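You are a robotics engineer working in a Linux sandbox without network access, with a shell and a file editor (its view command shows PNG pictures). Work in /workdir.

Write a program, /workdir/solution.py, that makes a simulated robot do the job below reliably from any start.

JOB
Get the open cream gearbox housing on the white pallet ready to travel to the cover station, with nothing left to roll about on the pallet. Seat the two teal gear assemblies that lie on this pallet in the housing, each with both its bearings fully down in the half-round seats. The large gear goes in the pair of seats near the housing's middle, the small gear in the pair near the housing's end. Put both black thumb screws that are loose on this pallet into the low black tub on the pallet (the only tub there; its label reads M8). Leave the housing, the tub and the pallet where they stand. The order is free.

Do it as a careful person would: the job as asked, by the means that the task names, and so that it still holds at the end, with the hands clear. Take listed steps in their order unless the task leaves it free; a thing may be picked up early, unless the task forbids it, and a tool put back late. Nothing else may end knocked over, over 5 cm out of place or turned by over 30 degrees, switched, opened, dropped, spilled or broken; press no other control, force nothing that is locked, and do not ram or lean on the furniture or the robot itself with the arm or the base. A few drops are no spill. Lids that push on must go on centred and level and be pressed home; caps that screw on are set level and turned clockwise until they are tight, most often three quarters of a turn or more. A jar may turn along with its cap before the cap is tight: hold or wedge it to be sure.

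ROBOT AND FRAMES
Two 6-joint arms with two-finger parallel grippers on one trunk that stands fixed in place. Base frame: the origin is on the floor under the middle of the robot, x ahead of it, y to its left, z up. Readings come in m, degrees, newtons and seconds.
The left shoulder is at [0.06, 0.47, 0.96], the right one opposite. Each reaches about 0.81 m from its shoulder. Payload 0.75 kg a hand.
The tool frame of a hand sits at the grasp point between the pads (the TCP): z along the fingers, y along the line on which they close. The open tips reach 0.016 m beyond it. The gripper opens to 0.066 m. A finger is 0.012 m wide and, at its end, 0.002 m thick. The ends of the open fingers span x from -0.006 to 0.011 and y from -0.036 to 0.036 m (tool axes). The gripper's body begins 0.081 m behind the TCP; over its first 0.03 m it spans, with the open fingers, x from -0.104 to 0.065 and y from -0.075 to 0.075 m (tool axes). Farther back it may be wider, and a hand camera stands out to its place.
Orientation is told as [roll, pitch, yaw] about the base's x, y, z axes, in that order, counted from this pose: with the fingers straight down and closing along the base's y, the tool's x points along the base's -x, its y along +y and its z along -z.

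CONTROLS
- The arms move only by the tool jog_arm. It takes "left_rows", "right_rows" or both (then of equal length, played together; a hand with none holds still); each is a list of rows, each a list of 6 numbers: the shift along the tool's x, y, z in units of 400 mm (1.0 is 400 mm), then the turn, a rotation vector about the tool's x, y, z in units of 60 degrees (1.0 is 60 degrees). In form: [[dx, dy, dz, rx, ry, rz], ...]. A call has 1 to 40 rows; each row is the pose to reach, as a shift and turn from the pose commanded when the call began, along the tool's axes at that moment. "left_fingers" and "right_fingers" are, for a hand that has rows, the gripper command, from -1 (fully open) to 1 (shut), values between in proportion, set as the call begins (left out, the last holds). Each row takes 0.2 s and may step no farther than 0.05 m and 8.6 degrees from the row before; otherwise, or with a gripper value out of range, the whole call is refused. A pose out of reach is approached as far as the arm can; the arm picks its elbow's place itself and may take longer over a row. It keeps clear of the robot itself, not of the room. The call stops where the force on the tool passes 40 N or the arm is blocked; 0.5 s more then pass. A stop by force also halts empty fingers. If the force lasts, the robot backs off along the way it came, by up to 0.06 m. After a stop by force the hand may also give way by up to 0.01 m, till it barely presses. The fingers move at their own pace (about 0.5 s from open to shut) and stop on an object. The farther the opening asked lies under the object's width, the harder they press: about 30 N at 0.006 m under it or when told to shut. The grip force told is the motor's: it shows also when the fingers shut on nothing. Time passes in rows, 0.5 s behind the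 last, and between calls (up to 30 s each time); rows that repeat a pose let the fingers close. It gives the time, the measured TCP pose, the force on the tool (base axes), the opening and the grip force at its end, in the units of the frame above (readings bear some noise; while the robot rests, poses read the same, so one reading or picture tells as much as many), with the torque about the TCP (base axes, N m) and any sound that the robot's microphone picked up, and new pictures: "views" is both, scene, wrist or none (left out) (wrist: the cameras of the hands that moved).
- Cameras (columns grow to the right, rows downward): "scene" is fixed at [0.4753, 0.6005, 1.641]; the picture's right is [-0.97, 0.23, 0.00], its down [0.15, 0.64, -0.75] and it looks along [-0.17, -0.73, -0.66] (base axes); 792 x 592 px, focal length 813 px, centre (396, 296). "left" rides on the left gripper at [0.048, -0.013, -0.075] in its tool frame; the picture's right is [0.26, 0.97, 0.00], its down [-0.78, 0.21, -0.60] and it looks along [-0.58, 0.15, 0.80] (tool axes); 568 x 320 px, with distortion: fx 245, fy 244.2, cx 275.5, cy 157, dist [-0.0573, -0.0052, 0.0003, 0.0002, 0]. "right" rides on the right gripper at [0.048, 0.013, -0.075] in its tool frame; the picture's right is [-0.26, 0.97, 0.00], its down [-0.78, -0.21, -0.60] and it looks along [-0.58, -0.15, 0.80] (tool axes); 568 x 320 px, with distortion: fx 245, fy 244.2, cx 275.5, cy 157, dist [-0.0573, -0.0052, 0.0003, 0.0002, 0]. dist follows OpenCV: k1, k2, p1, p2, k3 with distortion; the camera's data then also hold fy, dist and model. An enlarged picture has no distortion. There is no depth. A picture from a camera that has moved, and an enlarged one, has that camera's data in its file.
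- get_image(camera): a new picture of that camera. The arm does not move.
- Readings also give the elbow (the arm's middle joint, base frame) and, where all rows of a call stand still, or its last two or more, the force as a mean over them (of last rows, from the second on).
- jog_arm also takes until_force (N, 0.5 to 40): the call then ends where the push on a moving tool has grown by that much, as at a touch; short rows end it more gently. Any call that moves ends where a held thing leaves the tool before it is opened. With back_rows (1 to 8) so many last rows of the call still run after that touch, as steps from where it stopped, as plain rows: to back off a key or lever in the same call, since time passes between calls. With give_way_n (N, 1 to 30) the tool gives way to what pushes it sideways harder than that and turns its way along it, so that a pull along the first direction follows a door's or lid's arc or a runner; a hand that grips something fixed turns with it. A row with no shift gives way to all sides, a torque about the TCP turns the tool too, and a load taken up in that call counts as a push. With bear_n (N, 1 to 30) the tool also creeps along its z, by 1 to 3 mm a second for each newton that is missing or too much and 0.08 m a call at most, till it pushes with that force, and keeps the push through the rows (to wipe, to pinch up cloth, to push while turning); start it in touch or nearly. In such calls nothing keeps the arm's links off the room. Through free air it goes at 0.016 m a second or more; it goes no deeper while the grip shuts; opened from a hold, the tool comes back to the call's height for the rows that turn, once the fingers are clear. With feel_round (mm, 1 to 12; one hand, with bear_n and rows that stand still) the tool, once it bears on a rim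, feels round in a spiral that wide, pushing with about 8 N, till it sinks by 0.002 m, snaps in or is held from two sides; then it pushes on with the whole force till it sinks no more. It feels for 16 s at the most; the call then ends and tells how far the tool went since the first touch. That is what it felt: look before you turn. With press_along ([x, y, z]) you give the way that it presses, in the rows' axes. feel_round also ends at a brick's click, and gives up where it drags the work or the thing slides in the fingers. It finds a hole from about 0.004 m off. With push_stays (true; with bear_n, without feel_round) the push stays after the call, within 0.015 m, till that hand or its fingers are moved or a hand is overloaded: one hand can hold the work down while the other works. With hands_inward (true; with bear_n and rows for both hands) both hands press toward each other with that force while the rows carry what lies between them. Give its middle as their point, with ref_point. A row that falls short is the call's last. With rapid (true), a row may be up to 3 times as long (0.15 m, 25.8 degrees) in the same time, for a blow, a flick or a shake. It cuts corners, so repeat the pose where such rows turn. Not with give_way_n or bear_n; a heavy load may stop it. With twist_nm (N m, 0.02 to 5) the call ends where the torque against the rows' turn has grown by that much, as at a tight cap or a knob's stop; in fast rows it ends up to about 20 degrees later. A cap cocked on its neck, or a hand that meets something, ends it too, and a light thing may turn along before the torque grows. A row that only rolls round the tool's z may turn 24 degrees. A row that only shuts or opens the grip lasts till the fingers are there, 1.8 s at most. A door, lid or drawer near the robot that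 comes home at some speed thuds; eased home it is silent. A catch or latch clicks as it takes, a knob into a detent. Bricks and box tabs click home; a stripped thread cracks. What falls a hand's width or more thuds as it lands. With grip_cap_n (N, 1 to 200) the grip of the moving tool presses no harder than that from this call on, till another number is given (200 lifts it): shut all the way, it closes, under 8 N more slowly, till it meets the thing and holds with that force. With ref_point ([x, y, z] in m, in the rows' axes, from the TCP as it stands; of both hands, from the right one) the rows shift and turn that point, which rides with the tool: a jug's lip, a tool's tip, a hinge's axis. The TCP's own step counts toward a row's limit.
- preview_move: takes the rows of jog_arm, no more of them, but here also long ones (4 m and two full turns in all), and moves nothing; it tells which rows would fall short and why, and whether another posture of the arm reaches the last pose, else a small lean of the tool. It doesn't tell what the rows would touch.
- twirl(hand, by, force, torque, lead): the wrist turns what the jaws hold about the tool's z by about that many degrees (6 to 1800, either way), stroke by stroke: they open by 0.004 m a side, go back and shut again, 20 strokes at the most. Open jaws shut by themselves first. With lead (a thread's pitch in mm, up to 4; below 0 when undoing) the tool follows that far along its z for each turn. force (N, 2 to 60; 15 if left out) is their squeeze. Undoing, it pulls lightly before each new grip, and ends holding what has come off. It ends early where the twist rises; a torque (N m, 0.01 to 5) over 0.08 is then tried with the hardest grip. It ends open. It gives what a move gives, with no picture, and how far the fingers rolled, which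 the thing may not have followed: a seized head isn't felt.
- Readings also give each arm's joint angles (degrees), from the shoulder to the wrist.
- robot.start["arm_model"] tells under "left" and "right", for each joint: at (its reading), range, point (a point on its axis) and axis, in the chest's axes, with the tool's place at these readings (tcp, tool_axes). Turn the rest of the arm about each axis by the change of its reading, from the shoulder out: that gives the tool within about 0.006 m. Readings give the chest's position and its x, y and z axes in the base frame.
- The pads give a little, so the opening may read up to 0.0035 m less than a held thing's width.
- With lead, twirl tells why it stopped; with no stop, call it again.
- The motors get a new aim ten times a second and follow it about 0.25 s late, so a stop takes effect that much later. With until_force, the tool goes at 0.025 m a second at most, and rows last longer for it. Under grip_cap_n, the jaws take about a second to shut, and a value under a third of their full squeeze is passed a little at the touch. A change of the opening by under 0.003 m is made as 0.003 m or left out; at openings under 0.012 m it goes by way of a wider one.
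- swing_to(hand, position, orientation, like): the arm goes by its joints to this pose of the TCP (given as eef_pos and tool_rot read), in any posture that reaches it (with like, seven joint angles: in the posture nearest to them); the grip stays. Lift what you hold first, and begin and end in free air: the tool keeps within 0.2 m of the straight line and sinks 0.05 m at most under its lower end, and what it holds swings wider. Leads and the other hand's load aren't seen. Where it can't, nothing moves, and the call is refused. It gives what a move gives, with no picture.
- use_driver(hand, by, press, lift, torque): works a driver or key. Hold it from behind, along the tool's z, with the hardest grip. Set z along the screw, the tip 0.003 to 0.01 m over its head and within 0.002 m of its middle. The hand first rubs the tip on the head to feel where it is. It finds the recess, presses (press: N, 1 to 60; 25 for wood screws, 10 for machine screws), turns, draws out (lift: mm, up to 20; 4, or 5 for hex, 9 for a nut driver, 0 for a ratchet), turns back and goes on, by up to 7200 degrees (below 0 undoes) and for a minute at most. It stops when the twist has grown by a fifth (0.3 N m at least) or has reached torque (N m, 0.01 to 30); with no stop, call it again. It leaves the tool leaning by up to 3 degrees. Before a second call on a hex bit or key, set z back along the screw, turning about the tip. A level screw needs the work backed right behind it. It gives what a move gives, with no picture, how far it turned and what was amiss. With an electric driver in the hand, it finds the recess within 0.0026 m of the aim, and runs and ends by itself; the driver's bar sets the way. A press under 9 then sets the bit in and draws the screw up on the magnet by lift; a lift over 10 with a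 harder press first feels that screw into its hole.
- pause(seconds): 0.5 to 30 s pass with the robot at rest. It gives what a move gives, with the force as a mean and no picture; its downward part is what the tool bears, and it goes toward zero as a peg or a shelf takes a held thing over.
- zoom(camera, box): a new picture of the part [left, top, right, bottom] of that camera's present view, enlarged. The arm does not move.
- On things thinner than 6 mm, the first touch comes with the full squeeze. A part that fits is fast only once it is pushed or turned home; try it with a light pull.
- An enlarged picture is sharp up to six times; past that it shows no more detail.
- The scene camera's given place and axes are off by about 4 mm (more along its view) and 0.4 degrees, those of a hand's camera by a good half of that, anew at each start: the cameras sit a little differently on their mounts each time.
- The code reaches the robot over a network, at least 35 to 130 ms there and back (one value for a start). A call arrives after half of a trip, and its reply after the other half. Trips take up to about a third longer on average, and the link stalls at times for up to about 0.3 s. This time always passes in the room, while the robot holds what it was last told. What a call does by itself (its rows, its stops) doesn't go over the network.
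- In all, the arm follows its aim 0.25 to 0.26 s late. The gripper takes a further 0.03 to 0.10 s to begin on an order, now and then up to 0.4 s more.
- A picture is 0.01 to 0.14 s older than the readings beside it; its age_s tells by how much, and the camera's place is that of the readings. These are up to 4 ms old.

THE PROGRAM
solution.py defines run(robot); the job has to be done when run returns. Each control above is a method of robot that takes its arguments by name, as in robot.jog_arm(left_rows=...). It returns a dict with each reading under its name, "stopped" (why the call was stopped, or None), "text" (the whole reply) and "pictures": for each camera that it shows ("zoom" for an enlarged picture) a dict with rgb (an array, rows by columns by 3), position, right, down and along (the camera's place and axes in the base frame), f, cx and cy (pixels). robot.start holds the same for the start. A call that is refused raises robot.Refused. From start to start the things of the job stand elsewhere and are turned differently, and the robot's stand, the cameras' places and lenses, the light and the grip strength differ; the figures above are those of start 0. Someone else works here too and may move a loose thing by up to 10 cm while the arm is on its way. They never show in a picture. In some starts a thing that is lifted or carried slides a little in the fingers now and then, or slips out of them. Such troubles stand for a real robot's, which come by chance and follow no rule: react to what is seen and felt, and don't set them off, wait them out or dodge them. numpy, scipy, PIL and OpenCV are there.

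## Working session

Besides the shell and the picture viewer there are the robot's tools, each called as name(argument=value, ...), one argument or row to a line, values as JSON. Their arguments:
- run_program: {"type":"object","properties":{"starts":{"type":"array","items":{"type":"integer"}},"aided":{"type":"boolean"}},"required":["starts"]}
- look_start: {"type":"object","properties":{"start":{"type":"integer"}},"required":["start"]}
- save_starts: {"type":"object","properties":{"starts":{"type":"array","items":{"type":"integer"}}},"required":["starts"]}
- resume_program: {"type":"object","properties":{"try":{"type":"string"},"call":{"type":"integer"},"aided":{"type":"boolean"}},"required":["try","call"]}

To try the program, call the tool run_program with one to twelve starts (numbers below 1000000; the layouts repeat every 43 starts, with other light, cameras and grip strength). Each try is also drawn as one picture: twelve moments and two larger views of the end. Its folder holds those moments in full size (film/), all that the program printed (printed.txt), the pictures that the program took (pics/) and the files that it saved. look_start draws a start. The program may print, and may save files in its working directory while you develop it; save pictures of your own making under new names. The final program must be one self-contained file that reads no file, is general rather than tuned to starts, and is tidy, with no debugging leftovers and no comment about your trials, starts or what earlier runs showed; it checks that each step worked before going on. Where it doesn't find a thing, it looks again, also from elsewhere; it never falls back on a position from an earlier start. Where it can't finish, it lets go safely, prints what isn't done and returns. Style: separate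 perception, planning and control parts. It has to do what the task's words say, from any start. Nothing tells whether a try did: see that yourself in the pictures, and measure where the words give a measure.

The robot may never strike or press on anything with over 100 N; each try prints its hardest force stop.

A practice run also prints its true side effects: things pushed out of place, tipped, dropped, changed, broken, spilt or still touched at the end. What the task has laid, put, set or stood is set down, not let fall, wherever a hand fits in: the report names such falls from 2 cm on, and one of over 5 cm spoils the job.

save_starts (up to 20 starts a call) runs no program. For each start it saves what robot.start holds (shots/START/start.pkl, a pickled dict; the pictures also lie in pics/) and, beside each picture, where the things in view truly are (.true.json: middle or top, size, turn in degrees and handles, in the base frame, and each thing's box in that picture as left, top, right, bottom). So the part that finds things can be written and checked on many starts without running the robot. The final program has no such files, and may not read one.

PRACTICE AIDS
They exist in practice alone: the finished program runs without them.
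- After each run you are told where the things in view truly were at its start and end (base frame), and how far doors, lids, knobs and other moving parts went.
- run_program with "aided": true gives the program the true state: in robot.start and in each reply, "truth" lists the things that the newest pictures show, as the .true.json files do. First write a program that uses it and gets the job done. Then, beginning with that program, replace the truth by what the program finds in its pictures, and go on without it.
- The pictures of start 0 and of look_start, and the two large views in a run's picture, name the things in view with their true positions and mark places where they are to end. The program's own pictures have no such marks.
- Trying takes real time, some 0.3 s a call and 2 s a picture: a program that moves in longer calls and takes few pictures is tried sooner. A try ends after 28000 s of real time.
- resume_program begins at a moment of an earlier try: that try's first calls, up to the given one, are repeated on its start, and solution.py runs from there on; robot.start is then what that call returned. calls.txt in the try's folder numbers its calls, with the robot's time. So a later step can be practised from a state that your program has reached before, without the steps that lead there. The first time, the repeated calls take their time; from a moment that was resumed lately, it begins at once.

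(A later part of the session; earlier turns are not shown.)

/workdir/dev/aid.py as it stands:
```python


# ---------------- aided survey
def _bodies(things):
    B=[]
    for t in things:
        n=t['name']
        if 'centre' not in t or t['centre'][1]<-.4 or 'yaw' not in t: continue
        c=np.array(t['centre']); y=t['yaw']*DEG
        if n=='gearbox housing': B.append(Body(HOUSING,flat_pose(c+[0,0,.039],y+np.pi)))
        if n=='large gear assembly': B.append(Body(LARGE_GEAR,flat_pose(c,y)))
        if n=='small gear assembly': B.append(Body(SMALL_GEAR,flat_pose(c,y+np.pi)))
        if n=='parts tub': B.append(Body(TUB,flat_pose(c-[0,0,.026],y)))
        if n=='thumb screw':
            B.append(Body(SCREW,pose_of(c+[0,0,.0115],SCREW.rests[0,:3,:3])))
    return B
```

View /tmp/m40b.png

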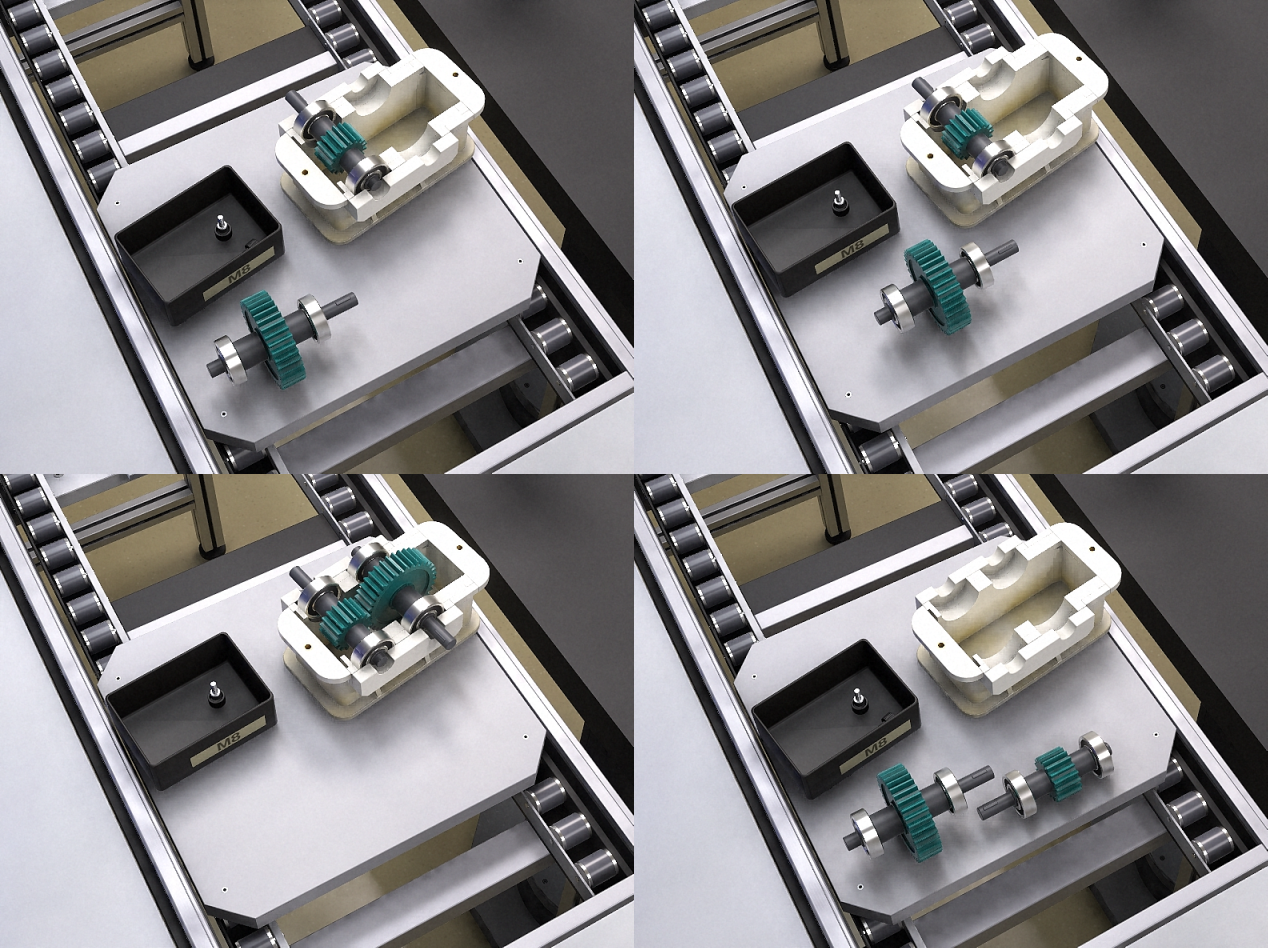

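View /tmp/m40c.png

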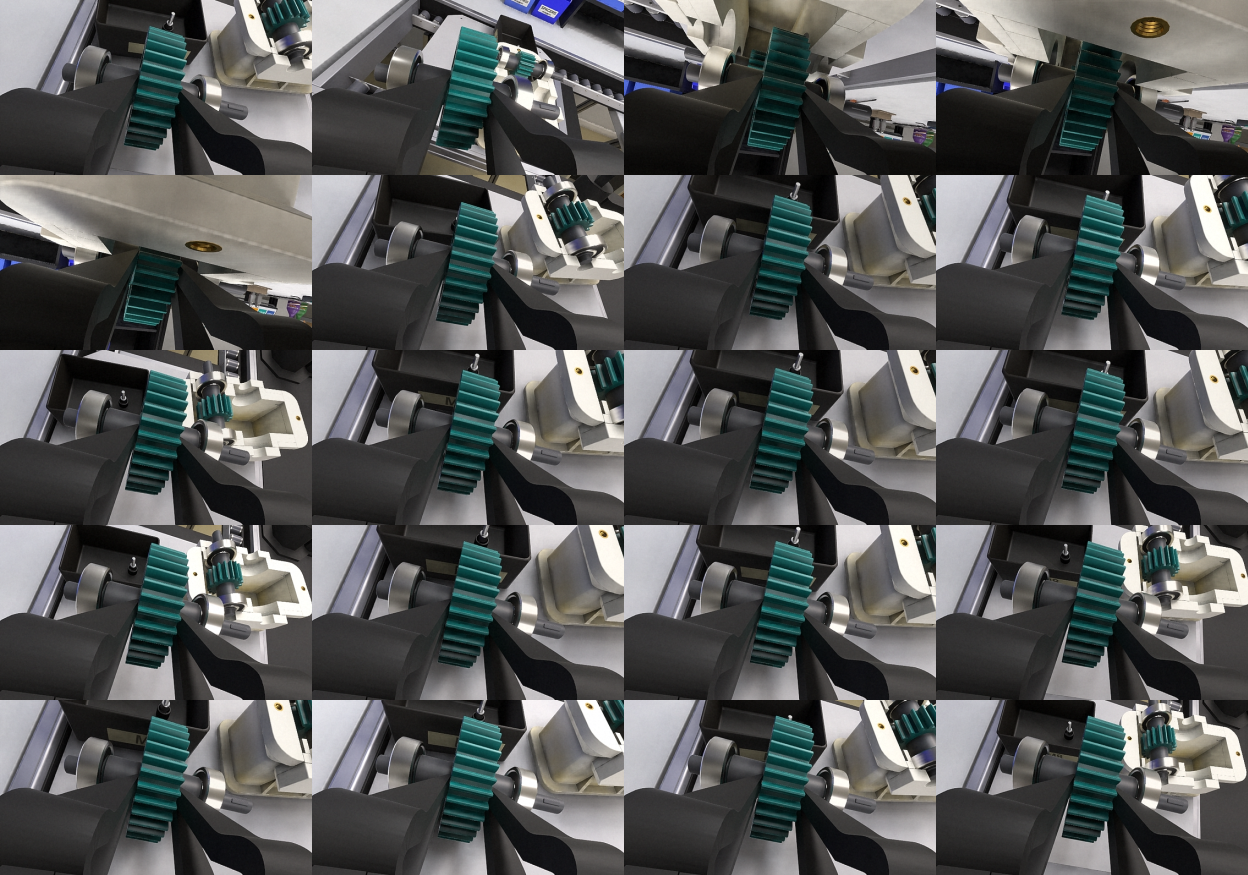

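```bash
cd /workdir && cat src/d_planning.py
```

```text
# ======================================================================================
# Planning
# ======================================================================================

DOWN = np.diag([-1.0, 1.0, -1.0])  # the tool's axes with the fingers straight down
CAMERA = np.array([48, 0, -75]) * MM  # about where a hand's camera sits in the tool frame
EASY_REACH = 28 * MM  # with this much reach to spare the arm moves freely
RELAY_COST = {SCREW: 12.0, SMALL_GEAR: 6.0, LARGE_GEAR: 6.0}  # what it counts against a plan to hand a thing on by setting it down
REVERSAL_COST = 15.0  # to turn a gear end for end
SETBACK_COST = 4.0  # and to try again what has failed before


def penalty(spare, scale):
    """A cost that is 1 where what is to spare equals the scale, and endless where nothing is."""
    return np.where(spare > 0, (scale / np.maximum(spare, 1e-9)) ** 2, np.inf)


class Arm:
    """An arm with its elbow up and a ball wrist. Poses are true ones, unless named reported."""

    def __init__(self, name, model, chest):
        point = np.array(model["point"])
        self.name, self.offset = name, HandOffset(self.jacobian)
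        self.shoulder = chest + point[1]
        self.upper, self.fore = norm(point[3] - point[1]), norm(point[5] - point[3])
        self.hand = norm(np.array(model["tcp"]) - point[5])
        self.pitch_limit, self.roll_limit = model["range"][5][1] * DEG, model["range"][6][1] * DEG
        self.setbacks = collections.Counter()  # how often this arm has failed with each shape

    def to_wrist(self, reported):
        return reported[..., :3, 3] - self.hand * reported[..., :3, 2] - self.shoulder

    def links(self, reported):
        """The upper arm and the forearm as vectors, and the axes of the elbow and of the wrist's pitch."""
        line = self.to_wrist(reported)
        length, line = np.minimum(norm(line), self.upper + self.fore - 2 * MM), unit(line)
        hinge = unit(np.cross(Z, line))
        along = (self.upper ** 2 + length ** 2 - self.fore ** 2) / (2 * length)
        upper = times(along, line) + times(np.sqrt(np.maximum(self.upper ** 2 - along ** 2, 0)), np.cross(line, hinge))
        fore = times(length, line) - upper
        return upper, fore, hinge, unit(np.cross(fore, reported[..., :3, 2]))

    def jacobian(self, reported):
        upper, fore, hinge, pitch_axis = self.links(reported)
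        hand = self.hand * reported[..., :3, 2]
        axes = np.stack(np.broadcast_arrays(Z, hinge, hinge, unit(fore), pitch_axis, unit(hand)), axis=-1)
        levers = np.stack([upper + fore + hand] * 2 + [fore + hand] + [hand] * 3, axis=-1)
        return np.concatenate([np.cross(axes, levers, axis=-2), axes], axis=-2)

    def turns(self, start, end):
        """The turns of the joints between two reported poses that lie close together."""
        change = difference(start, end)
        return np.linalg.solve(self.jacobian(changed(start, change / 2)), change)

    def after(self, start, turns):
        """The reported pose after small turns of the joints."""
        return changed(start, self.jacobian(changed(start, self.jacobian(start) @ turns / 2)) @ turns)

    def spare(self, tool):
        """How much farther the arm could stretch."""
        return self.upper + self.fore - norm(self.to_wrist(self.offset.reported(tool)))

    @staticmethod
    def easy_reach(mass):
        """The reach to spare with which the arm lifts this mass freely."""
        return 26 * MM + 0.055 * mass

    def strain(self, tool):
        """A cost that grows without bound as the arm nears its reach or a joint its end."""
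        reported = self.offset.reported(tool)
        _, fore, hinge, pitch_axis = self.links(reported)
        twist, pitch, roll = np.arccos(np.clip([dot(hinge, pitch_axis), dot(unit(fore), reported[..., :3, 2]),
                                                dot(pitch_axis, reported[..., :3, 1])], -1, 1))
        spare_angle = np.minimum.reduce([self.pitch_limit - pitch, pitch - 10 * DEG, self.roll_limit - roll, 120 * DEG - twist])
        return penalty(self.upper + self.fore - norm(self.to_wrist(reported)) - 4 * MM, 20 * MM) + penalty(spare_angle - 2 * DEG, 8 * DEG)

    def within_reach(self, tool, spare=9 * MM):
        """The pose, drawn level towards the shoulder if it is too far out."""
        line = self.to_wrist(self.offset.reported(tool))
        level = line * (1, 1, 0)
        limit = np.sqrt(np.maximum((self.upper + self.fore - spare) ** 2 - line[..., 2] ** 2, 0.01))
        return shifted(tool, -times(np.maximum(norm(level) - limit, 0), unit(level)))

    def heading(self, position):
        return np.arctan2(position[..., 1] - self.shoulder[1], position[..., 0] - self.shoulder[0])

    def posed(self, position, lean=(0, 0, 0), twist=0.0):
        """The tool pointing down, twisted away from the arm's own plane, then leant by a rotation vector."""
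        return pose_of(position, rotation(lean) @ rotation(times(self.heading(position) + twist, Z)) @ DOWN)

    def attitude(self, tool):
        """The position, the lean and the twist of a pose, as posed takes them."""
        lean = turn_onto(-Z, tool[:3, 2])
        twist = yaw_of(rotation(-self.heading(tool[:3, 3]) * Z) @ rotation(-lean) @ tool[:3, :3] @ DOWN)
        return np.concatenate([tool[:3, 3], lean, [twist]])

    def glide(self, start, end, step):
        """Poses along a straight line, turning the way that keeps the last joint off its ends."""
        first, last = self.attitude(start), self.attitude(end)
        length = max(norm((last - first)[:3]), 0.25 * norm((last - first)[3:]))
        path = np.linspace(first, last, 2 + int(length / step))[1:]
        spare = np.clip(min(self.spare(start), self.spare(end)), 7 * MM, EASY_REACH) - MM
        return list(self.within_reach(self.posed(path[:, :3], path[:, 3:6], path[:, 6]), spare)[:-1]) + [end]

    def straightened(self, reported, angle):
        """The reported pose, turned as before, with the elbow straightened by this angle."""
        _, fore, hinge, _ = self.links(reported)
        return shifted(reported, rotation(-angle * hinge) @ fore - fore)

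    def tack(self, start, path, tight):
        """Reported poses along a path. Where the reach to spare is tight, friction reads as a great force
        if the shoulder rises while the elbow bends; so there the two take turns, which leads above the path."""
        poses, owed = [start], 0.0
        for previous, pose in zip([start] + path, path):
            shoulder, elbow = self.turns(previous, pose)[1:3]
            against = shoulder < -0.03 * abs(elbow) - 0.015 * DEG and self.upper + self.fore - norm(self.to_wrist(poses[-1])) < tight
            owed += max(elbow - 0.2 * shoulder, 0) * against
            poses.append(self.straightened(pose, owed))
            if owed > 8 * DEG or (owed > 0.5 * DEG and (pose is path[-1] or not against)):
                poses += [self.straightened(pose, left) for left in np.linspace(owed, 0, 2 + int(owed / (2.5 * DEG)))[1:]]
                owed = 0.0
        return poses[1:]

    def raised(self, tool, rise):
        """The pose higher up, and drawn in as it rises if it is near full stretch."""
        if rise <= 0:
            return tool
        return self.within_reach(shifted(tool, rise * Z), np.clip(self.spare(tool) + 0.3 * (rise - 30 * MM), 9 * MM, EASY_REACH))


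def clearance(points, bodies, floor=PALLET_TOP):
    """The least room between the points and the bodies or the floor, as far as it matters."""
    room = min(40 * MM, points[:, 2].min() - floor)
    for body in bodies:
        near = points[norm(points - body.position) < body.shape.radius + room]
        if len(near) and room > 0:
            room = min(room, body.distance(near).min())
    return room


def backed(tool, distance):
    return shifted(tool, -distance * tool[:3, 2])


def sights(arm, lens, bulk, tools, targets, things):
    """For each pose of the hand, which target points its camera sees; none where the pose is cramped."""
    seen = np.zeros((len(tools), len(targets)), bool)
    for index in np.flatnonzero(arm.strain(tools) < 3):
        tool = tools[index]
        if clearance(apply(tool, bulk.points), things) > 22 * MM:
            seen[index] = in_sight(lens.at(tool @ lens.pose), targets, bulk.screens(tool) + things)
    return seen


def plan_viewpoints(arm, lens, bulk, near, bodies, things):
    """Poses above the given one and turned like it, those first from which the camera sees most of the bodies."""
    shifts = np.stack(grid(np.arange(-100, 101, 50), np.arange(-100, 101, 50), (70, 120)), axis=1) * MM
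    tools = arm.within_reach(shifted(near, shifts), EASY_REACH + 6 * MM)
    eye = apply(near, CAMERA) + 0.1 * Z
    targets = [apply(body.pose, body.shape.edges(apply(inverse(body.pose), eye)).point[::2]) for body in bodies]
    seen = sights(arm, lens, bulk, tools, np.vstack(targets), things)
    counts = [part.sum(axis=1) for part in np.split(seen, np.cumsum([len(points) for points in targets])[:-1], axis=1)]
    worth = np.prod(counts, axis=0) ** (1 / len(bodies)) / (1 + (norm(tools[:, :3, 3] - near[:3, 3]) / 0.17) ** 2)
    return [tools[index] for index in np.argsort(-worth) if worth[index] > 0]


def plan_vantage(arm, lens, middle, spots, weights, things):
    """A pose high over the pallet from which the camera sees spots of the greatest weight, and that weight."""
    x, y, lean, twist = grid(np.arange(-210, 71, 70) * MM, np.arange(-180, 181, 90) * MM, (0, -25 * DEG), np.array([-50, 0, 50]) * DEG)
    tools = arm.within_reach(arm.posed(middle + np.stack([x, y, np.full_like(x, 0.17)], axis=1), times(lean, Y), twist), 1.5 * EASY_REACH)
    nearness = np.minimum(1, 0.3 / norm(spots - apply(tools, CAMERA)[:, None]))
    worth = (sights(arm, lens, Bulk(FULL_GAP), tools, spots, things) * nearness) @ weights
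    return tools[np.argmax(worth)], worth.max()


def plan_route(arm, start, goal, points, obstacles, lowest=0.0, margin=25 * MM):
    """Corners of the lowest path up, across and down on which the points, given in the tool frame, stay clear."""
    ends = [(end[:3, 3], clearance(apply(end, points), obstacles)) for end in (start, goal)]
    best, most = None, -np.inf
    for height in max(lowest, min(start[2, 3], goal[2, 3])) + np.arange(0, 0.22, 15 * MM):
        corners = [arm.raised(end, height - end[2, 3]) for end in (start, goal)] + [goal]
        spare = np.inf
        for pose in itertools.chain(*(arm.glide(a, b, 12 * MM) for a, b in zip([start] + corners, corners))):
            wanted = min([margin] + [room + 0.15 * norm(pose[:3, 3] - position) - 2 * MM for position, room in ends])
            spare = min(spare, clearance(apply(pose, points), obstacles) - wanted)
            if spare <= most:
                break
        else:
            best, most = corners, spare
            if spare >= 0:
                break
    return best


class Grip:
    """A tool pose for taking or leaving a body, with the body's pose in the shut hand."""

    def __init__(self, tool, hold, opening, cost):
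        self.tool, self.hold, self.opening, self.cost = tool, hold, opening, cost


def best_grip(arm, tools, holds, openings, costs, obstacles, headroom=0.0, load=None, wanted_room=7 * MM):
    """The cheapest of these grips, counting the arm's strain, the camera's slant and the room left."""
    def rooms(tool, opening):
        yield clearance(apply(tool, finger_points(opening)), obstacles, PALLET_TOP - 5 * MM)  # the tips may skim the pallet
        yield clearance(apply(tool, HAND_SURFACE), obstacles)
        for back in (20 * MM, 45 * MM):
            yield clearance(apply(backed(tool, back), Bulk(opening).points), obstacles) + back / 10
        if load is not None:
            yield clearance(apply(tool, load), obstacles) + 5 * MM

    strain = arm.strain(tools)
    if headroom:
        strain = np.maximum(strain, 0.5 * arm.strain(shifted(tools, headroom * Z)))
    costs = costs + strain + 2 * (1 + rotate(tools[:, :3, :3], unit(TIPS - CAMERA))[:, 2])
    holds, openings = np.broadcast_to(holds, tools.shape), np.broadcast_to(openings, costs.shape)
    best, least = None, 60.0
    for index in np.argsort(costs):
        if costs[index] >= least:
            break
        for room in itertools.accumulate(rooms(tools[index], openings[index]), min):
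            cost = costs[index] + penalty(room, wanted_room)
            if cost >= least:
                break
        else:
            best, least = Grip(tools[index], holds[index], openings[index], cost), cost
    return best


def turning_cost(tools, present):
    """A cost for turning the hand away from the way it points now."""
    if present is None:
        return 0.0
    return 10 * (3 - np.einsum("nij,ij->n", tools[:, :3, :3], present[:3, :3]))


@functools.cache
def gear_grips(shape):
    """Grips on the two faces of the wheel of a gear that lies level: tool poses in its frame, holds, openings, swivels, costs.

    The hand leans about the shaft. A swivelled hand reaches farther; the gear then turns on the spot as the fingers shut.
    """
    side, lean, follow, radius, swivel = grid((1, -1), np.arange(-66, 67, 3) * DEG, (0.3, 0.65, 1.0),
                                              shape.grip_radii, np.arange(-32, 33, 4) * DEG)
    axes = axes_from(rotation(times(lean, X)) @ -Z, times(side, X))
    lever = times(radius, rotation(times(follow * lean, X)) @ Z)
    square = pose_of(lever - axes @ TIPS, axes)
    tools = turned(square, times(swivel, Z), lever)
    openings = np.array([46, 52, 58, 66]) * MM
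    ends = [(way, np.linspace(*finger_corners(FINGER_SECTIONS[:2], way), 6).reshape(-1, 3)) for way in (-1, 1)]
    rooms = np.array([np.min([shape.discs.distance(apply(tools, point + way * opening / 2 * Y))
                              for way, points in ends for point in points], axis=0) for opening in openings])
    holds = inverse(square)
    hidden = np.maximum(TIPS[0] - holds[:, 0, 3] - 17 * MM, 0)  # this far behind the fingers, the camera loses the bearings
    costs = (penalty(rooms.max(axis=0), 6 * MM) + (swivel / (14 * DEG)) ** 2 + ((radius - radius.min()) / (10 * MM)) ** 2
             + 0.5 * (norm(lever[:, :2]) / (15 * MM)) ** 2 + 0.3 * (1 - follow) ** 2 + (hidden / (4 * MM)) ** 2)
    return [values[costs < 30] for values in (tools, holds, openings[rooms.argmax(axis=0)], swivel, costs)]


def plan_gear_grip(arm, gear, obstacles, present=None):
    tools, holds, openings, swivels, costs = gear_grips(gear.shape)
    level = pose_of(gear.position, axes_from(gear.pose[:3, 0], Z)[:, [2, 0, 1]])
    for swivel in set(swivels) - {0}:
        points = apply(turned(level, swivel * Z), gear.shape.surface)
        costs = costs + np.where(swivels == swivel, penalty(min(body.distance(points).min() for body in obstacles), 4 * MM), 0)
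    tools = level @ tools
    costs = costs + (np.maximum(arm.easy_reach(gear.shape.mass) - arm.spare(tools), 0) / (8 * MM)) ** 2 + turning_cost(tools, present)
    return best_grip(arm, tools, holds @ inverse(level) @ gear.pose, openings, costs, obstacles,
                     headroom=28 * MM * (gear.position[2] > PALLET_TOP + 60 * MM))


def plan_rest(arm, shape, hold, place, obstacles, present=None):
    """A tool pose that brings a held thing to a place, rolled about its axis, and a gear if need be the other end first."""
    end, roll = grid((0, np.pi) if shape in GEARS else (0,), np.arange(0, 360, 3) * DEG)
    tools = place @ pose_of(axes=rotation(times(end, Z)) @ rotation(times(roll, X))) @ inverse(hold)
    off_middle = norm((apply(tools, TIPS) - place[:3, 3])[:, :2])
    costs = 0.8 * (off_middle / (15 * MM)) ** 2 + REVERSAL_COST * (end > 0) + turning_cost(tools, present)
    downward = tools[:, 2, 2] < -0.35
    return best_grip(arm, tools[downward], hold, width_between_fingers(shape, hold) + 12 * MM, costs[downward], obstacles, headroom=28 * MM)


def screw_grasps(screw):
    """Ways to take a screw: the point to shut on, the width there, the heading and tilt of the line between the fingers, a cost.

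    A screw is taken across its knob. One that lies may also be taken askew, as it then turns on the spot, or from end to end.
    """
    axis = screw.pose[:3, 0]
    if abs(axis[2]) > 0.8:
        return [(*screw.position, SCREW.grip_width, heading * DEG, 0, 0) for heading in range(0, 360, 10)]
    ends = np.arctan2(axis[1], axis[0]) + np.array([0, np.pi])
    across = [(*screw.position, SCREW.grip_width, end + (90 + skew) * DEG, tilt * DEG, (skew / 10) ** 2 + (tilt / 15) ** 2)
              for end, skew, tilt in itertools.product(ends, (0, -14, 14), (0, -10, 10, -20, 20, -30, 30))]
    return across + [(*apply(screw.pose, SCREW.middle), SCREW.length, end, 0, 3) for end in ends]


def plan_screw_grip(arm, screw, obstacles, present=None):
    """The fingertips go a little past the middle of the screw, or as far as the pallet lets them."""
    grasps = np.array(screw_grasps(screw))
    which, lean, slack = grid(range(len(grasps)), np.arange(-66, 67, 6) * DEG, np.array([26, 16, 10]) * MM)
    point, (width, heading, tilt, costs) = grasps[which, :3], grasps[which, 3:].T
    axes = rotation(times(heading - np.pi / 2, Z)) @ rotation(times(tilt, X)) @ rotation(times(lean, Y)) @ DOWN
    hang = np.abs(axes[:, 2, 0]) * 5 * MM + np.abs(axes[:, 2, 1]) * ((width + slack) / 2 + 2 * MM)
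    depth = np.minimum(6 * MM, (point[:, 2] - PALLET_TOP - hang - MM) / -axes[:, 2, 2])
    tools = pose_of(point + times(depth, axes[:, :, 2]) - axes @ TIPS, axes)
    costs = costs + 0.3 * lean ** 2 + penalty(slack, 14 * MM) + penalty(depth + MM, 4 * MM) + turning_cost(tools, present)
    return best_grip(arm, tools, inverse(tools) @ screw.pose, width + slack, costs, obstacles)


def width_between_fingers(shape, hold):
    """A screw may be held across or from end to end."""
    return SCREW.length if shape is SCREW and abs(hold[1, 0]) > 0.7 else shape.grip_width


def plan_drop(arm, hold, tub, obstacles, present=None):
    """A tool pose that brings a held screw as low into the tub as the hand has room for, well within the walls."""
    spots = apply(tub.pose, TUB.spots)
    way, lean, flip, spot, lift = grid(np.arange(-45, 46, 15) * DEG, np.arange(0, 67, 6) * DEG, (1, -1),
                                       range(len(spots)), np.arange(4, 32, 4.5) * MM)
    closing = rotation(times(arm.heading(tub.position) + way, Z)) @ Y
    axes = axes_from(rotation(times(-lean, closing)) @ -Z, times(flip, closing))
    screw, opening = apply(hold, SCREW.surface), width_between_fingers(SCREW, hold) + 10 * MM
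    lowest = (axes[:, 2] @ screw[::3].T).min(axis=1)
    tools = pose_of(spots[spot] - (axes @ hold[:3, 3]) * (1, 1, 0) + times(lift - lowest, Z), axes)
    knob = apply(tools, hold[:3, 3])[:, 2] - spots[spot, 2]
    ends = np.vstack([apply(hold, SCREW.ends), TIPS + np.outer((-1, 1), opening / 2 * Y)])
    inset = np.min([TUB.inset(apply(inverse(tub.pose), apply(tools, end))) for end in ends], axis=0)
    costs = ((lift / (12 * MM)) ** 2 + (knob / (50 * MM)) ** 2 + 0.2 * lean ** 2
             + penalty(inset - 3 * MM, 7 * MM) + turning_cost(tools, present))
    return best_grip(arm, tools, hold, opening, costs, obstacles, headroom=15 * MM, load=screw, wanted_room=11 * MM)


def plan_grip(arm, body, obstacles, present=None):
    return (plan_screw_grip if body.shape is SCREW else plan_gear_grip)(arm, body, obstacles, present)


def plan_grips(arm, body, obstacles):
    """The best grip, if there is one, and for a gear the best with the hand the other way round, too."""
    grips = [plan_grip(arm, body, obstacles)]
    if grips[0] and body.shape in GEARS:
        grips.append(plan_grip(arm, body, obstacles, turned(grips[0].tool, np.pi * grips[0].tool[:3, 2])))
    return [grip for grip in grips if grip]


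class Berth:
    """A pose for a thing to rest in, given in the frame of the body that the hand sights it by."""

    def __init__(self, anchor, local):
        self.anchor, self.local = anchor, local

    @property
    def pose(self):
        return self.anchor.pose @ self.local

    def plan(self, arm, shape, hold, obstacles, present=None):
        return plan_rest(arm, shape, hold, self.pose, obstacles, present)

    def misses(self, body):
        """Where two points on a thing's axis, a gear's bearings, are from where they would be in the berth."""
        ends = np.outer((-1, 1), body.shape.span * X)
        points = apply(inverse(self.pose) @ body.pose, ends)
        return (points - ends * np.sign(points[1, 0] - points[0, 0])) @ self.pose[:3, :3].T

    def holds(self, body, aside=5 * MM, above=4 * MM):
        misses = self.misses(body)
        return bool(np.all(norm(misses[:, :2]) < aside) and np.all(np.abs(misses[:, 2]) < above))

    def wedges(self, body):
        """Whether a gear half way down is up against the lips of its seats, as when it meets the other one tooth on tooth."""
        return body.shape in GEARS and abs(self.misses(body).mean(axis=0) @ np.cross(Z, self.pose[:3, 0])) > 2.8 * MM


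class Floor:
    """The floor of the tub, as a place for screws."""

    def __init__(self, tub):
        self.anchor = tub

    def plan(self, arm, shape, hold, obstacles, present=None):
        return plan_drop(arm, hold, self.anchor, obstacles, present)

    def is_close_below(self, screw):
        points = apply(inverse(self.anchor.pose) @ screw.pose, SCREW.surface)
        return TUB.inset(points.mean(axis=0)) > 5 * MM and points[:, 2].min() < TUB.floor + 38 * MM


def seat_of(housing, gear, pair=None):
    """The berth for a gear in its own pair of seats, or in another's, the same way round as it lies."""
    backwards = gear.pose[:3, 0] @ housing.pose[:3, 0] < 0
    return Berth(housing, flat_pose(HOUSING.seat((pair or gear.shape).name), np.pi * backwards))


def berth_at(pose, anchor):
    return Berth(anchor, inverse(anchor.pose) @ pose)


def screw_stopovers(pallet, anchor, things):
    """Berths for a screw, standing or lying on the pallet, clear of the things."""
    spots = apply(pallet.pose, PALLET.spots(30 * MM, 25 * MM))
    room = np.min([body.distance(spots + rise * Z) for body in things for rise in (10 * MM, 45 * MM, 70 * MM)], axis=0)
    rests = [(rest, 24 * MM) for rest in SCREW.rests] + [(rest, 34 * MM) for rest in SCREW.odd_rests[:-1:3]]
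    return [berth_at(shifted(rest, spot * (1, 1, 0)), anchor) for rest, wanted in rests for spot in spots[room > wanted]]


class Transfer:
    """One arm taking a body to a place, by the grip among these that serves best for both ends of the way."""

    def __init__(self, arm, body, grips, place, obstacles):
        self.arm, self.body, self.place, self.grip, self.cost = arm, body, place, None, np.inf
        for grip in grips:
            rest = place.plan(arm, body.shape, grip.hold, obstacles)
            if rest and grip.cost + rest.cost < self.cost:
                self.grip, self.cost = grip, grip.cost + rest.cost
        self.cost += SETBACK_COST * arm.setbacks[body.shape] ** 2


def plan_transfer(arms, body, place, stopovers, obstacles):
    """The next transfer on the body's cheapest way to the place, if need be by a stopover for the other arm."""
    grips = {arm: plan_grips(arm, body, obstacles) for arm in arms}
    transfers = [Transfer(arm, body, grips[arm], place, obstacles) for arm in arms]
    limit = min(transfer.cost for transfer in transfers) - RELAY_COST[body.shape] * 4 / 3
    for first, second in itertools.permutations(arms) if limit > 3 else ():
        legs = [Transfer(first, body, grips[first], stopover, obstacles) for stopover in stopovers]
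        relays = [(leg, plan_grips(second, Body(body.shape, leg.place.pose), obstacles)) for leg in legs if leg.cost < limit]
        for leg, onward in sorted((relay for relay in relays if relay[1]), key=lambda relay: relay[0].cost + relay[1][0].cost)[:3]:
            leg.cost += RELAY_COST[body.shape] + Transfer(second, body, onward, place, obstacles).cost
            transfers.append(leg)
    return min(transfers, key=lambda transfer: transfer.cost)


def plan_seating(arms, housing, gears, things):
    """The next transfer for each loose gear; its cost counts what seating the other one after it will take."""
    transfers = []
    for gear in gears:
        seat, others = seat_of(housing, gear), [body for body in things if body is not gear]
        stopovers = [seat_of(housing, gear, LARGE_GEAR)] if gear.shape is SMALL_GEAR else []
        stopovers = [stopover for stopover in stopovers
                     if not any(stopover.holds(body, 30 * MM, 40 * MM) for body in things if body.shape in GEARS)]
        transfers.append(plan_transfer(arms, gear, seat, stopovers, others))
        for later in gears:
            if later is not gear:
                obstacles = [body for body in others if body is not later] + [Body(gear.shape, seat.pose)]
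                transfers[-1].cost += min(plan_transfer(arms, later, seat_of(housing, later), [], obstacles).cost, 200)
    return transfers
```

```bash
cd /workdir && cat src/e_control.py; cat dev/log.py; cat dev/build.py; ls dev
```

```text
# ======================================================================================
# Control
# ======================================================================================

class Setback(Exception):
    """A step did not work out. The job takes stock and goes on from there."""


class Friction:
    """How far beyond its goal each joint must be aimed, turning back or forth; refined while moving."""
    USUAL = np.array([[-0.15, -0.7, -0.6, -0.2, -0.4, -0.2], [0.15, 0.8, 0.4, 0.2, 0.15, 0.2]]) * DEG
    STRETCHED = np.array([[0, -7.0, 0, 0, 0, 0], [0, -1.5, 0, 0, 0, 0]]) * DEG  # more for each metre of the upper arm's span
    LOADED = np.array([[0, -3.3, -1.1, 0, -0.5, 0], [0, -1.7, -0.7, 0, -0.5, 0]]) * DEG  # and for each kilogram in the hand
    LEEWAY = np.array([0.7, 1.6, 1.6, 1.2, 1.2, 1.2]) * DEG
    EASING = np.array([0, 3, 0.3, 0, 0, 0]) * DEG  # how fast a heavy joint at rest is eased off the brink of slipping

    def __init__(self, arm):
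        self.arm, self.learnt, self.mass = arm, np.zeros((2, 6)), 0.0
        self.lead, self.run, self.eased = np.zeros((3, 6))  # run: how far each joint has last been asked to turn one way

    def usual(self, pose):
        upper, _, hinge, _ = self.arm.links(pose)
        return self.USUAL + self.STRETCHED * dot(np.cross(upper, -Z), hinge) + self.LOADED * self.mass

    def relax(self, pose):
        """The lead at which the joints push on nothing, where a stop leaves them."""
        back, forth = self.usual(pose) + self.learnt - self.LOADED * self.mass
        self.lead, self.run = 0.3 * back + 0.7 * forth, np.zeros(6)
        return self.lead

    def advance(self, pose, turns):
        """The lead to give the joints after they are asked to turn by this much more.

        While only one of shoulder and elbow turns, the other leans the same way, so that their friction reads as little force.
        """
        back, forth = self.usual(pose) + self.learnt
        other = turns[[0, 2, 1, 3, 4, 5]]
        resting = (self.EASING > 0) & (np.abs(turns) < 0.015 * DEG + 0.03 * np.abs(other))
        leaning = np.where(resting, np.clip(other / (0.1 * DEG), -0.4, 0.4), np.sign(turns))
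        missing = (back + forth) / 2 + leaning * (forth - back) / 2 - self.lead
        most = np.where(resting, self.EASING, np.where(missing * turns > 0, 10, 0.3) * np.abs(turns))
        change = np.clip(missing, -most, most)
        self.lead, self.eased = self.lead + change, (self.eased + change) * resting
        self.run = np.where(resting, self.run, self.run * (self.run * turns > 0) + turns)
        return self.lead

    def learn(self, pose, lag):
        """Take note of how far the joints came to rest behind their aim; returns what is believable of it."""
        usual, way, asked = self.usual(pose), np.sign(self.run), np.abs(self.run)
        moved = asked - (lag - self.lead) * way
        dragged, stuck = (moved > 0.25 * DEG) & (asked > 0.4 * DEG), (moved < 0.35 * asked) & (asked > 0.08 * DEG)
        lag = np.clip(lag, usual[0] - self.LEEWAY, usual[1] + self.LEEWAY)
        same_way = np.array([way < 0, way > 0])
        surprise = np.sum((lag - self.eased - usual - self.learnt) * same_way, axis=0)
        self.learnt += surprise * np.where(same_way, 0.7, 0.3) * dragged + surprise * same_way * (stuck & (surprise * way > 0))
        self.lead, self.run = lag + 0.1 * DEG * way * stuck, np.zeros(6)
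        return lag


class Hand:
    """Moves one arm by its readings, and keeps what its fingers hold."""
    PICTURE_BOX = [50, 0, 510, 259]
    ROWS = 24
    LIGHT_JOINTS = np.array([1, 0, 0, 1, 1, 1])  # the less weight a joint bears, the better it follows small moves
    ALL_BUT_SHOULDER = np.array([1, 0, 1, 1, 1, 1])

    def __init__(self, robot, name):
        self.robot, self.name = robot, name
        self.arm = Arm(name, robot.start["arm_model"][name], np.array(robot.start["chest position"]))
        self.friction = Friction(self.arm)
        self._read(robot.start)
        upright = pose_of(self.reported[:3, 3], DOWN)
        self.aim = upright if norm(difference(upright, self.reported)) < 1.5 * DEG else self.reported
        self.mount = inverse(self.reported) @ camera_pose(robot.start["pictures"][name])
        self.mount_shifts = []
        self.load = None  # the held body, its pose being in the tool frame
        self.lens = None  # the camera, its pose being in the tool frame
        self.last_view = self.view()

    def _read(self, reply):
        axes = Rotation.from_euler("xyz", reply[self.name + "_tool_rot"], degrees=True).as_matrix() @ DOWN
        self.reported = pose_of(reply[self.name + "_eef_pos"], axes)
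        self.gap, self.joints = reply[self.name + "_finger_gap"], list(reply[self.name + "_joint angles"])

    @property
    def tool(self):
        return self.arm.offset.true(self.reported)

    @property
    def held(self):
        return Body(self.load.shape, self.tool @ self.load.pose)

    @property
    def bulk(self):
        return Bulk(self.gap, self.load)

    @property
    def screens(self):
        return self.bulk.screens(self.tool)

    def view(self):
        """A picture from the hand's camera, placed where the fingertips show that camera to sit."""
        view = View.of(self.robot.zoom(camera=self.name, box=self.PICTURE_BOX)["pictures"]["zoom"])
        self.reported = view.pose @ inverse(self.mount)
        if self.load is None and len(self.mount_shifts) < 7:
            fit = fit_near(view, Body(Fingertips(self.gap), self.reported), [], spread_of(3, 0.25), 14)
            if fit.share > 0.75:
                self.mount_shifts.append(apply(inverse(fit.pose), view.eye) - self.mount[:3, 3])
        self.lens = view.at(shifted(self.mount, np.median(self.mount_shifts or [np.zeros(3)], axis=0)))
        self.last_view = view.mount(self.arm.offset, self.reported, self.lens.pose)
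        return view

    def _move(self, control, **order):
        try:
            reply = control(**order)
        except self.robot.Refused as refusal:
            raise Setback(f"a move was refused ({refusal})") from refusal
        self._read(reply)
        return reply

    def _jog(self, aims, opening):
        """Pass the arm's aim through these poses; False if the arm was stopped."""
        steps = np.reshape([difference(self.aim, aim) for aim in aims], (-1, 2, 3))
        order = {self.name + "_rows": (steps @ self.aim[:3, :3] / [[0.4], [60 * DEG]]).reshape(-1, 6).tolist()}
        if opening is not None:
            order[self.name + "_fingers"] = float(np.clip(1 - 2 * opening / FULL_GAP, -1, 1))
        reply = self._move(self.robot.jog_arm, **order)
        self.aim = aims[-1]
        if reply["stopped"]:
            self.aim = self.arm.after(self.reported, self.friction.relax(self.reported))
        if self.load and self.gap < 2 * MM:
            name, self.load = self.load.shape.name, None
            raise Setback(f"the {name} has slipped out of the fingers")
        return not reply["stopped"]

    def confirm_aim(self):
        """Name the arm's aim outright, in free air: rows only ever shift it, and a stop leaves it uncertain."""
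        angles = Rotation.from_matrix(self.aim[:3, :3] @ DOWN).as_euler("xyz", degrees=True)
        self._move(self.robot.swing_to, hand=self.name, position=self.aim[:3, 3].tolist(), orientation=angles.tolist(), like=self.joints)
        self.friction.lead = self.arm.turns(self.reported, self.aim)

    def set_fingers(self, opening):
        self._jog([self.aim], opening)
        self.friction.lead = self.arm.turns(self.reported, self.aim)

    def _aims_to(self, start, end):
        """Aims a row apart. Lifting a gear, the shoulder is led slowly, or it sticks."""
        step = difference(start, end)
        lift = -self.arm.turns(start, end)[1] * (self.friction.mass > 0)
        count = 1 + int(max(norm(step[:3]) / 0.045, norm(step[3:]) / (7.5 * DEG), lift / DEG))
        return [changed(start, step * (index + 1) / count) for index in range(count)]

    def _follow(self, poses, opening):
        """Pass through poses that lie close together; False if the arm was stopped."""
        previous, aims = self.reported, [self.aim]
        self.friction.mass = self.load.shape.mass if self.load else 0.0
        for pose in self.arm.tack(previous, [self.arm.offset.reported(pose) for pose in poses], self.arm.easy_reach(self.friction.mass)):
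            before, lead = self.friction.lead, self.friction.advance(pose, self.arm.turns(previous, pose))
            if np.abs(lead - before).max() > 0.8 * DEG:
                aims += self._aims_to(aims[-1], self.arm.after(previous, lead))
            aims += self._aims_to(aims[-1], self.arm.after(pose, lead))
            previous = pose
        aims += aims[-1:] * (len(aims) > 4)
        if not all(self._jog(aims[first:first + self.ROWS], opening) for first in range(1, len(aims), self.ROWS)):
            return False
        lag = self.arm.turns(self.reported, self.aim)
        believable = self.friction.learn(self.reported, lag)
        if np.any(believable != lag):
            self.aim = self.arm.after(self.reported, believable)
        return True

    def go(self, corners, step=8 * MM, opening=None):
        """Move along straight lines. Near full stretch friction reads as force, so a stop there is passed over."""
        path = [pose for start, end in zip([self.tool] + corners, corners) for pose in self.arm.glide(start, end, step)]
        for _ in range(12):
            if self._follow(path, opening):
                return
            if self.arm.spare(self.tool) > 45 * MM:
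                break
            ahead = min(1 + np.argmin([remoteness(self.tool, pose) for pose in path]), len(path) - 1)
            path = self.arm.glide(self.tool, path[ahead], step) + path[ahead + 1:]
        raise Setback(f"the {self.name} hand was stopped on its way")

    @property
    def focus(self):
        """The point that matters in the tool frame: the middle of the load, or else between the fingertips."""
        return self.load.position if self.load else TIPS

    def miss(self, goal):
        return apply(goal, self.focus) - apply(self.tool, self.focus)

    def _nearest_move(self, joints, change, tolerance):
        """The turns of these joints that come nearest to a shift and turn of the focus, and their miss in tolerances."""
        tolerance = np.append(np.array(tolerance) * MM, [1.2 * DEG] * 3)
        effect = carry_over(self.tool[:3, :3] @ self.focus) @ self.arm.jacobian(self.reported) * joints / tolerance[:, None]
        turns = np.linalg.lstsq(effect, change / tolerance, rcond=1e-6)[0]
        return turns, np.abs(change / tolerance - effect @ turns).max()

    def _easiest(self, goal, tolerance):
        """The pose within the tolerance of the goal that spares the heavy joints most; None if the hand is there."""
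        error = np.append(self.miss(goal), difference(self.tool, goal)[3:])
        for joints, allowed in ((0, 1), (self.LIGHT_JOINTS, 0.7), (self.ALL_BUT_SHOULDER, 0.7)):
            turns, miss = self._nearest_move(joints, error, tolerance)
            if miss < allowed:
                return self.arm.offset.true(self.arm.after(self.reported, turns)) if turns.any() else None
        return goal

    def settle(self, goal, tolerance, tries=4):
        """Correct until the focus is within the tolerance, in mm for each base axis, of its goal."""
        for _ in range(tries):
            pose = self._easiest(goal, tolerance)
            if pose is None:
                return
            self.go([pose])

    def wriggle(self, goal, tolerance, sway):
        """Go slowly to the goal, swaying along the line between the fingers, so that a load that lands on an edge slides off it."""
        goal = self._easiest(goal, tolerance)
        if goal is not None:
            turns, _ = self._nearest_move(self.LIGHT_JOINTS, np.append(sway * self.tool[:3, 1], np.zeros(3)), (1, 1, 1))
            move = self.arm.jacobian(self.reported) @ turns
            path = zip(self.arm.glide(self.tool, goal, MM), itertools.cycle((0.6, 1, 0, -0.6, -1, 0)))
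            self._follow([changed(pose, phase * move) for pose, phase in path] + [goal], None)

    def rise(self, height):
        self.settle(self.arm.raised(self.tool, height), (5, 5, 4), 3)

    def sink(self):
        """Go straight down until the load rests on something."""
        while clearance(apply(self.tool, self.bulk.points), []) > MM:
            level = self.tool[2, 3]
            self.settle(shifted(self.tool, -8 * MM * Z), (5, 5, 4), 2)
            if self.tool[2, 3] > level - 2 * MM:
                return


# ---------------- dev logging
import pickle, time
np.set_printoptions(precision=1,suppress=True,linewidth=200)
S6=np.array([1000]*3+[1/DEG]*3); REC=[]; MOVES=[]; ST={'n':0,'truth':{},'t':0,'calls':0,'pic':0}
def P(*a):
    with open('log.txt','a') as f: print(*a,file=f)
_print=print
def print(*a,**k):
    _print(*a,**k)
    if 'file' not in k: P('!!',*a)
def _wrap(cls,name,after=None,before=None):
    f=getattr(cls,name)
    def g(self,*a,**k):
        b=before(self,*a,**k) if before else None
        r=f(self,*a,**k)
        if after: after(self,r,b,*a,**k)
        return r
    setattr(cls,name,g)
def _rd(self,r,b,reply):
    ST['t']=reply['time_s']; ST['reply']=reply; ST['calls']+=1
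    if reply.get('stopped'): P('  STOP',reply['stopped'][11:18],reply['stopped'][31:90].replace('the force on the tool passed its limit','force')[:30],'spare %.0f'%(1000*self.arm.spare(self.tool)) if hasattr(self,'reported') else ''); open('stop.txt','a').write(reply['text']+'\n\n')
    if ST['t']>1000: raise RuntimeError('dev time cap')
_wrap(Hand,'_read',_rd)
def _mv(self,r,b,poses,opening):
    MOVES.append((self.name,b[0],self.arm.offset.reported(poses[-1]),self.reported,b[1],self.aim,self.friction.learnt.copy(),len(poses),self.load and self.load.shape.name,r,np.append(ST['reply'][self.name+'_ft_force'],ST['reply'][self.name+'_torque'])))
    P('  mv%3d'%len(poses),'miss',-self.miss(poses[-1])*1000,'%.1fdeg'%(norm(difference(self.tool,poses[-1])[3:])/DEG),'|F|%2.0f'%norm(np.array(ST['reply'][self.name+'_ft_force'])),'sp%.0f'%(1000*self.arm.spare(self.tool)),'gap %.1f'%(self.gap*1000))
_wrap(Hand,'_follow',_mv,lambda self,*a:(self.reported,self.aim))
def _st(self,r,b,goal,tol,*a):
    if min(tol)<3: P('  settled',-self.miss(goal)*1000,tol)
_wrap(Hand,'settle',_st)
def _vw(self,r,b): ST['view']=r; ST['fits']=[]
_wrap(Hand,'view',_vw)
_conv=convincing
def convincing(fit,body,cov):
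    r=_conv(fit,body,cov)
    if fit is not None and 'fits' in ST: ST['fits'].append((body,fit,r,difference(body.pose,fit.pose)))
    return r
def annotate(v,bodies,screens,text,scale=1.5):
    im=cv2.resize(v.rgb[...,::-1],None,fx=scale,fy=scale)
    for b in bodies:
        e=visible_edges(v,b,screens+[o for o in bodies if o is not b])
        if len(e):
            px,n,off,st=match_edges(v,b.pose,e,2)
            for p,o,t in zip(px,off,st):
                if abs(p).max()<5000: cv2.circle(im,tuple(int(x) for x in ((p+.5)*scale-.5)*16),16,(0,200,0) if t>.25 and abs(o)<1 else (0,0,255),-1,cv2.LINE_AA,4)
    cv2.putText(im,'%d %s'%(ST['n'],text),(4,18),0,.6,(0,255,255),2); cv2.imwrite('v%02d.jpg'%ST['n'],im); ST['n']+=1
def _lk(self,seen,b,hand,*a,**k):
    v=ST['view']; last={}
    for body,fit,ok,d in ST['fits']:
        key=body if body in self.world.things else 'load'
        if key!='load' or key not in last or (ok,fit.evidence)>(last[key][2],last[key][1].evidence): last[key]=(body,fit,ok,d)
        ST['swung']=sum(b not in self.world.things for b,*_ in ST['fits'])>1
    msg=' | '.join('%s%s%s %.2f/%d %s'%('' if ok else '-','*'*(key=='load')*(1+ST['swung']),body.shape.name[:5],fit.share,fit.count,d[:3]*1000) for key,(body,fit,ok,d) in last.items())
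    tr=''
    if hand.load and hand.load.shape in GEARS and ST.get('truth'):
        T={x.shape:x for x in _bodies(ST['truth'])}
        if HOUSING in T: ST['H']=T[HOUSING]
        if hand.load.shape in T and 'H' in ST: tr='err %s'%((apply(inverse(self.world.one(HOUSING).pose),hand.held.position)-apply(inverse(T.get(HOUSING,ST['H']).pose),T[hand.load.shape].position))*1000)
    P('look',ST['n'],'t%.0f'%ST['t'],msg,' off',difference(hand.reported,hand.tool)*S6,tr,'%.1fs'%(time.process_time()-b))
    REC.append(dict(n=ST['n'],hand=hand.name,reported=hand.reported,gap=hand.gap,offset=hand.arm.offset.values.copy(),cov=self.world.belief.covariance[self.world.belief.slot(hand.arm.offset)][:,self.world.belief.slot(hand.arm.offset)],
        load=hand.load and (hand.load.shape.name,hand.load.pose),things=[(t.shape.name,t.pose,t in seen) for t in self.world.things],cam=v.pose,rgb=cv2.imencode('.png',v.rgb)[1],focal=v.focal,centre=v.centre))
    annotate(v,self.world.things+([hand.held] if hand.load else []),Bulk(hand.gap).screens(hand.tool),ST.get('step',''))
_wrap(Job,'look',_lk,lambda *a,**k:time.process_time())
def _step(name):
    def f(self,hand,what,*a):
        ST['step']=name+' '+(hand.load or what).shape.name; P('==',ST['step'],hand.name,'t%.0f'%ST['t'])
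    _wrap(Job,name,None,f)
for _n in('take','put','set_down','put_back'): _step(_n)
def _pr(self,g,b,hand,place,*a):
    P('  rest %.1f'%g.cost,hand.arm.attitude(g.tool)[3:]/DEG,(g.tool@g.hold)[:3,3]*1000,'sp%.0f'%(1000*hand.arm.spare(g.tool)),place.misses(hand.held).ravel()*1000 if isinstance(place,Berth) else '')
_wrap(Job,'plan_rest',_pr)
def _hl(self,r,b,body,aside=.005,above=.004):
    m=self.misses(body)
    if abs(m).max()<.04 and aside<.02: P('  bearings',body.shape.name[:5],m.ravel()*1000,r)
_wrap(Berth,'holds',_hl)
def _fd(self,r,b,view,screens,shape,fallen=False):
    R=ST.pop('found',[]); P('find',shape.name,'fallen'*fallen,r,' '.join('%.2f/%d'%(f.share,f.count) for _,f in R[:3]),self.things[-1].position*1000 if r else '','%.1fs'%(time.process_time()-b))
_wrap(World,'find',_fd,lambda *a,**k:time.process_time())
_search=search
def search(*a):
    ST['found']=_search(*a); return ST['found']
def _sv(self,r,b): ST['scene']=r; ST['fits']=[]
_wrap(Job,'scene_view',_sv)
def _scene_log(self):
    v=ST.pop('scene',None)
    if v is None: return
    last={body:(fit,ok,d) for body,fit,ok,d in ST['fits']}
    P('scene',ST['n'],'t%.0f'%ST['t'],' | '.join('%s%s %.2f/%d %s'%('' if ok else '-',body.shape.name[:5],fit.share,fit.count,d[:3]*1000) for body,(fit,ok,d) in last.items()),'missing',[s.name for s in self.world.missing()])
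    annotate(v,self.world.things+[self.world.pallet]*0,[],'scene',1)
_wrap(Job,'look_around',None,lambda self,*a:(_scene_log(self),ST.update(step='around')))
_wrap(Job,'take_stock',lambda self,r,b:_scene_log(self))
_run=run
def run(robot):
    z=robot.zoom
    def zoom(**k):
        r=z(**k); ST['truth']=r.get('truth'); return r
    robot.zoom=zoom
    try: _run(robot)
    finally:
        pickle.dump((REC,MOVES),open('rec.pkl','wb')); P('end t%.0f calls %d cpu %.0f'%(ST['t'],ST['calls'],time.process_time()))
def _ca(self,r,b): P('  confirm',difference(b,self.reported)*S6,'lag',self.friction.lead/DEG,'t%.1f'%ST['t']); open('swing.txt','a').write(ST['reply']['text'][-300:]+'\n')
if hasattr(Hand,'confirm_aim'): _wrap(Hand,'confirm_aim',_ca,lambda self:self.reported)
import glob,sys
def source(extra=()):
    return ''.join(open(f).read() for f in sorted(glob.glob('/workdir/src/*.py'))+list(extra))
if __name__=='__main__':
    open('/workdir/solution.py','w').write(source(sys.argv[1:]))
_all.py
aid.py
base.py
blk.py
blk2.py
build.py
cal.pkl
cal.py
cal2.py
cl.py
collect.py
drop.py
e1.py
e2.py
e3.py
e4.py
e5.py
e6.py
e7.py
e7b.py
ed.py
fall.py
flip.py
fr.py
g1.py
ht.py
hv.py
lib.py
log.py
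m1.png
m2.png
mont.py
mv.py
p1.py
par.py
rect.py
rl.py
s1.py
s2.py
sl.py
sv.py
t1.py
t2.py
t2b.py
t3.py
t4.py
t5.py
t6.py
t7.py
t8.py
t9.py
tab.py
topple.py
u1.py
u2.py
u3.py
u4.py
u5.py
u6.py
u7.py
u8.py
u9.py
v1.py
v2.py
v3.py
v4.py
vis.py
w1.py
w2.py
w3.py
w4.py
wr.py
x1.py
```

```bash
cd /workdir && cp solution.py /tmp/solution_036.py && python dev/build.py dev/log.py dev/aid.py && md5sum solution.py
```

```text
30b49d4bc89a8df705e4b16830f5a619  solution.py
```

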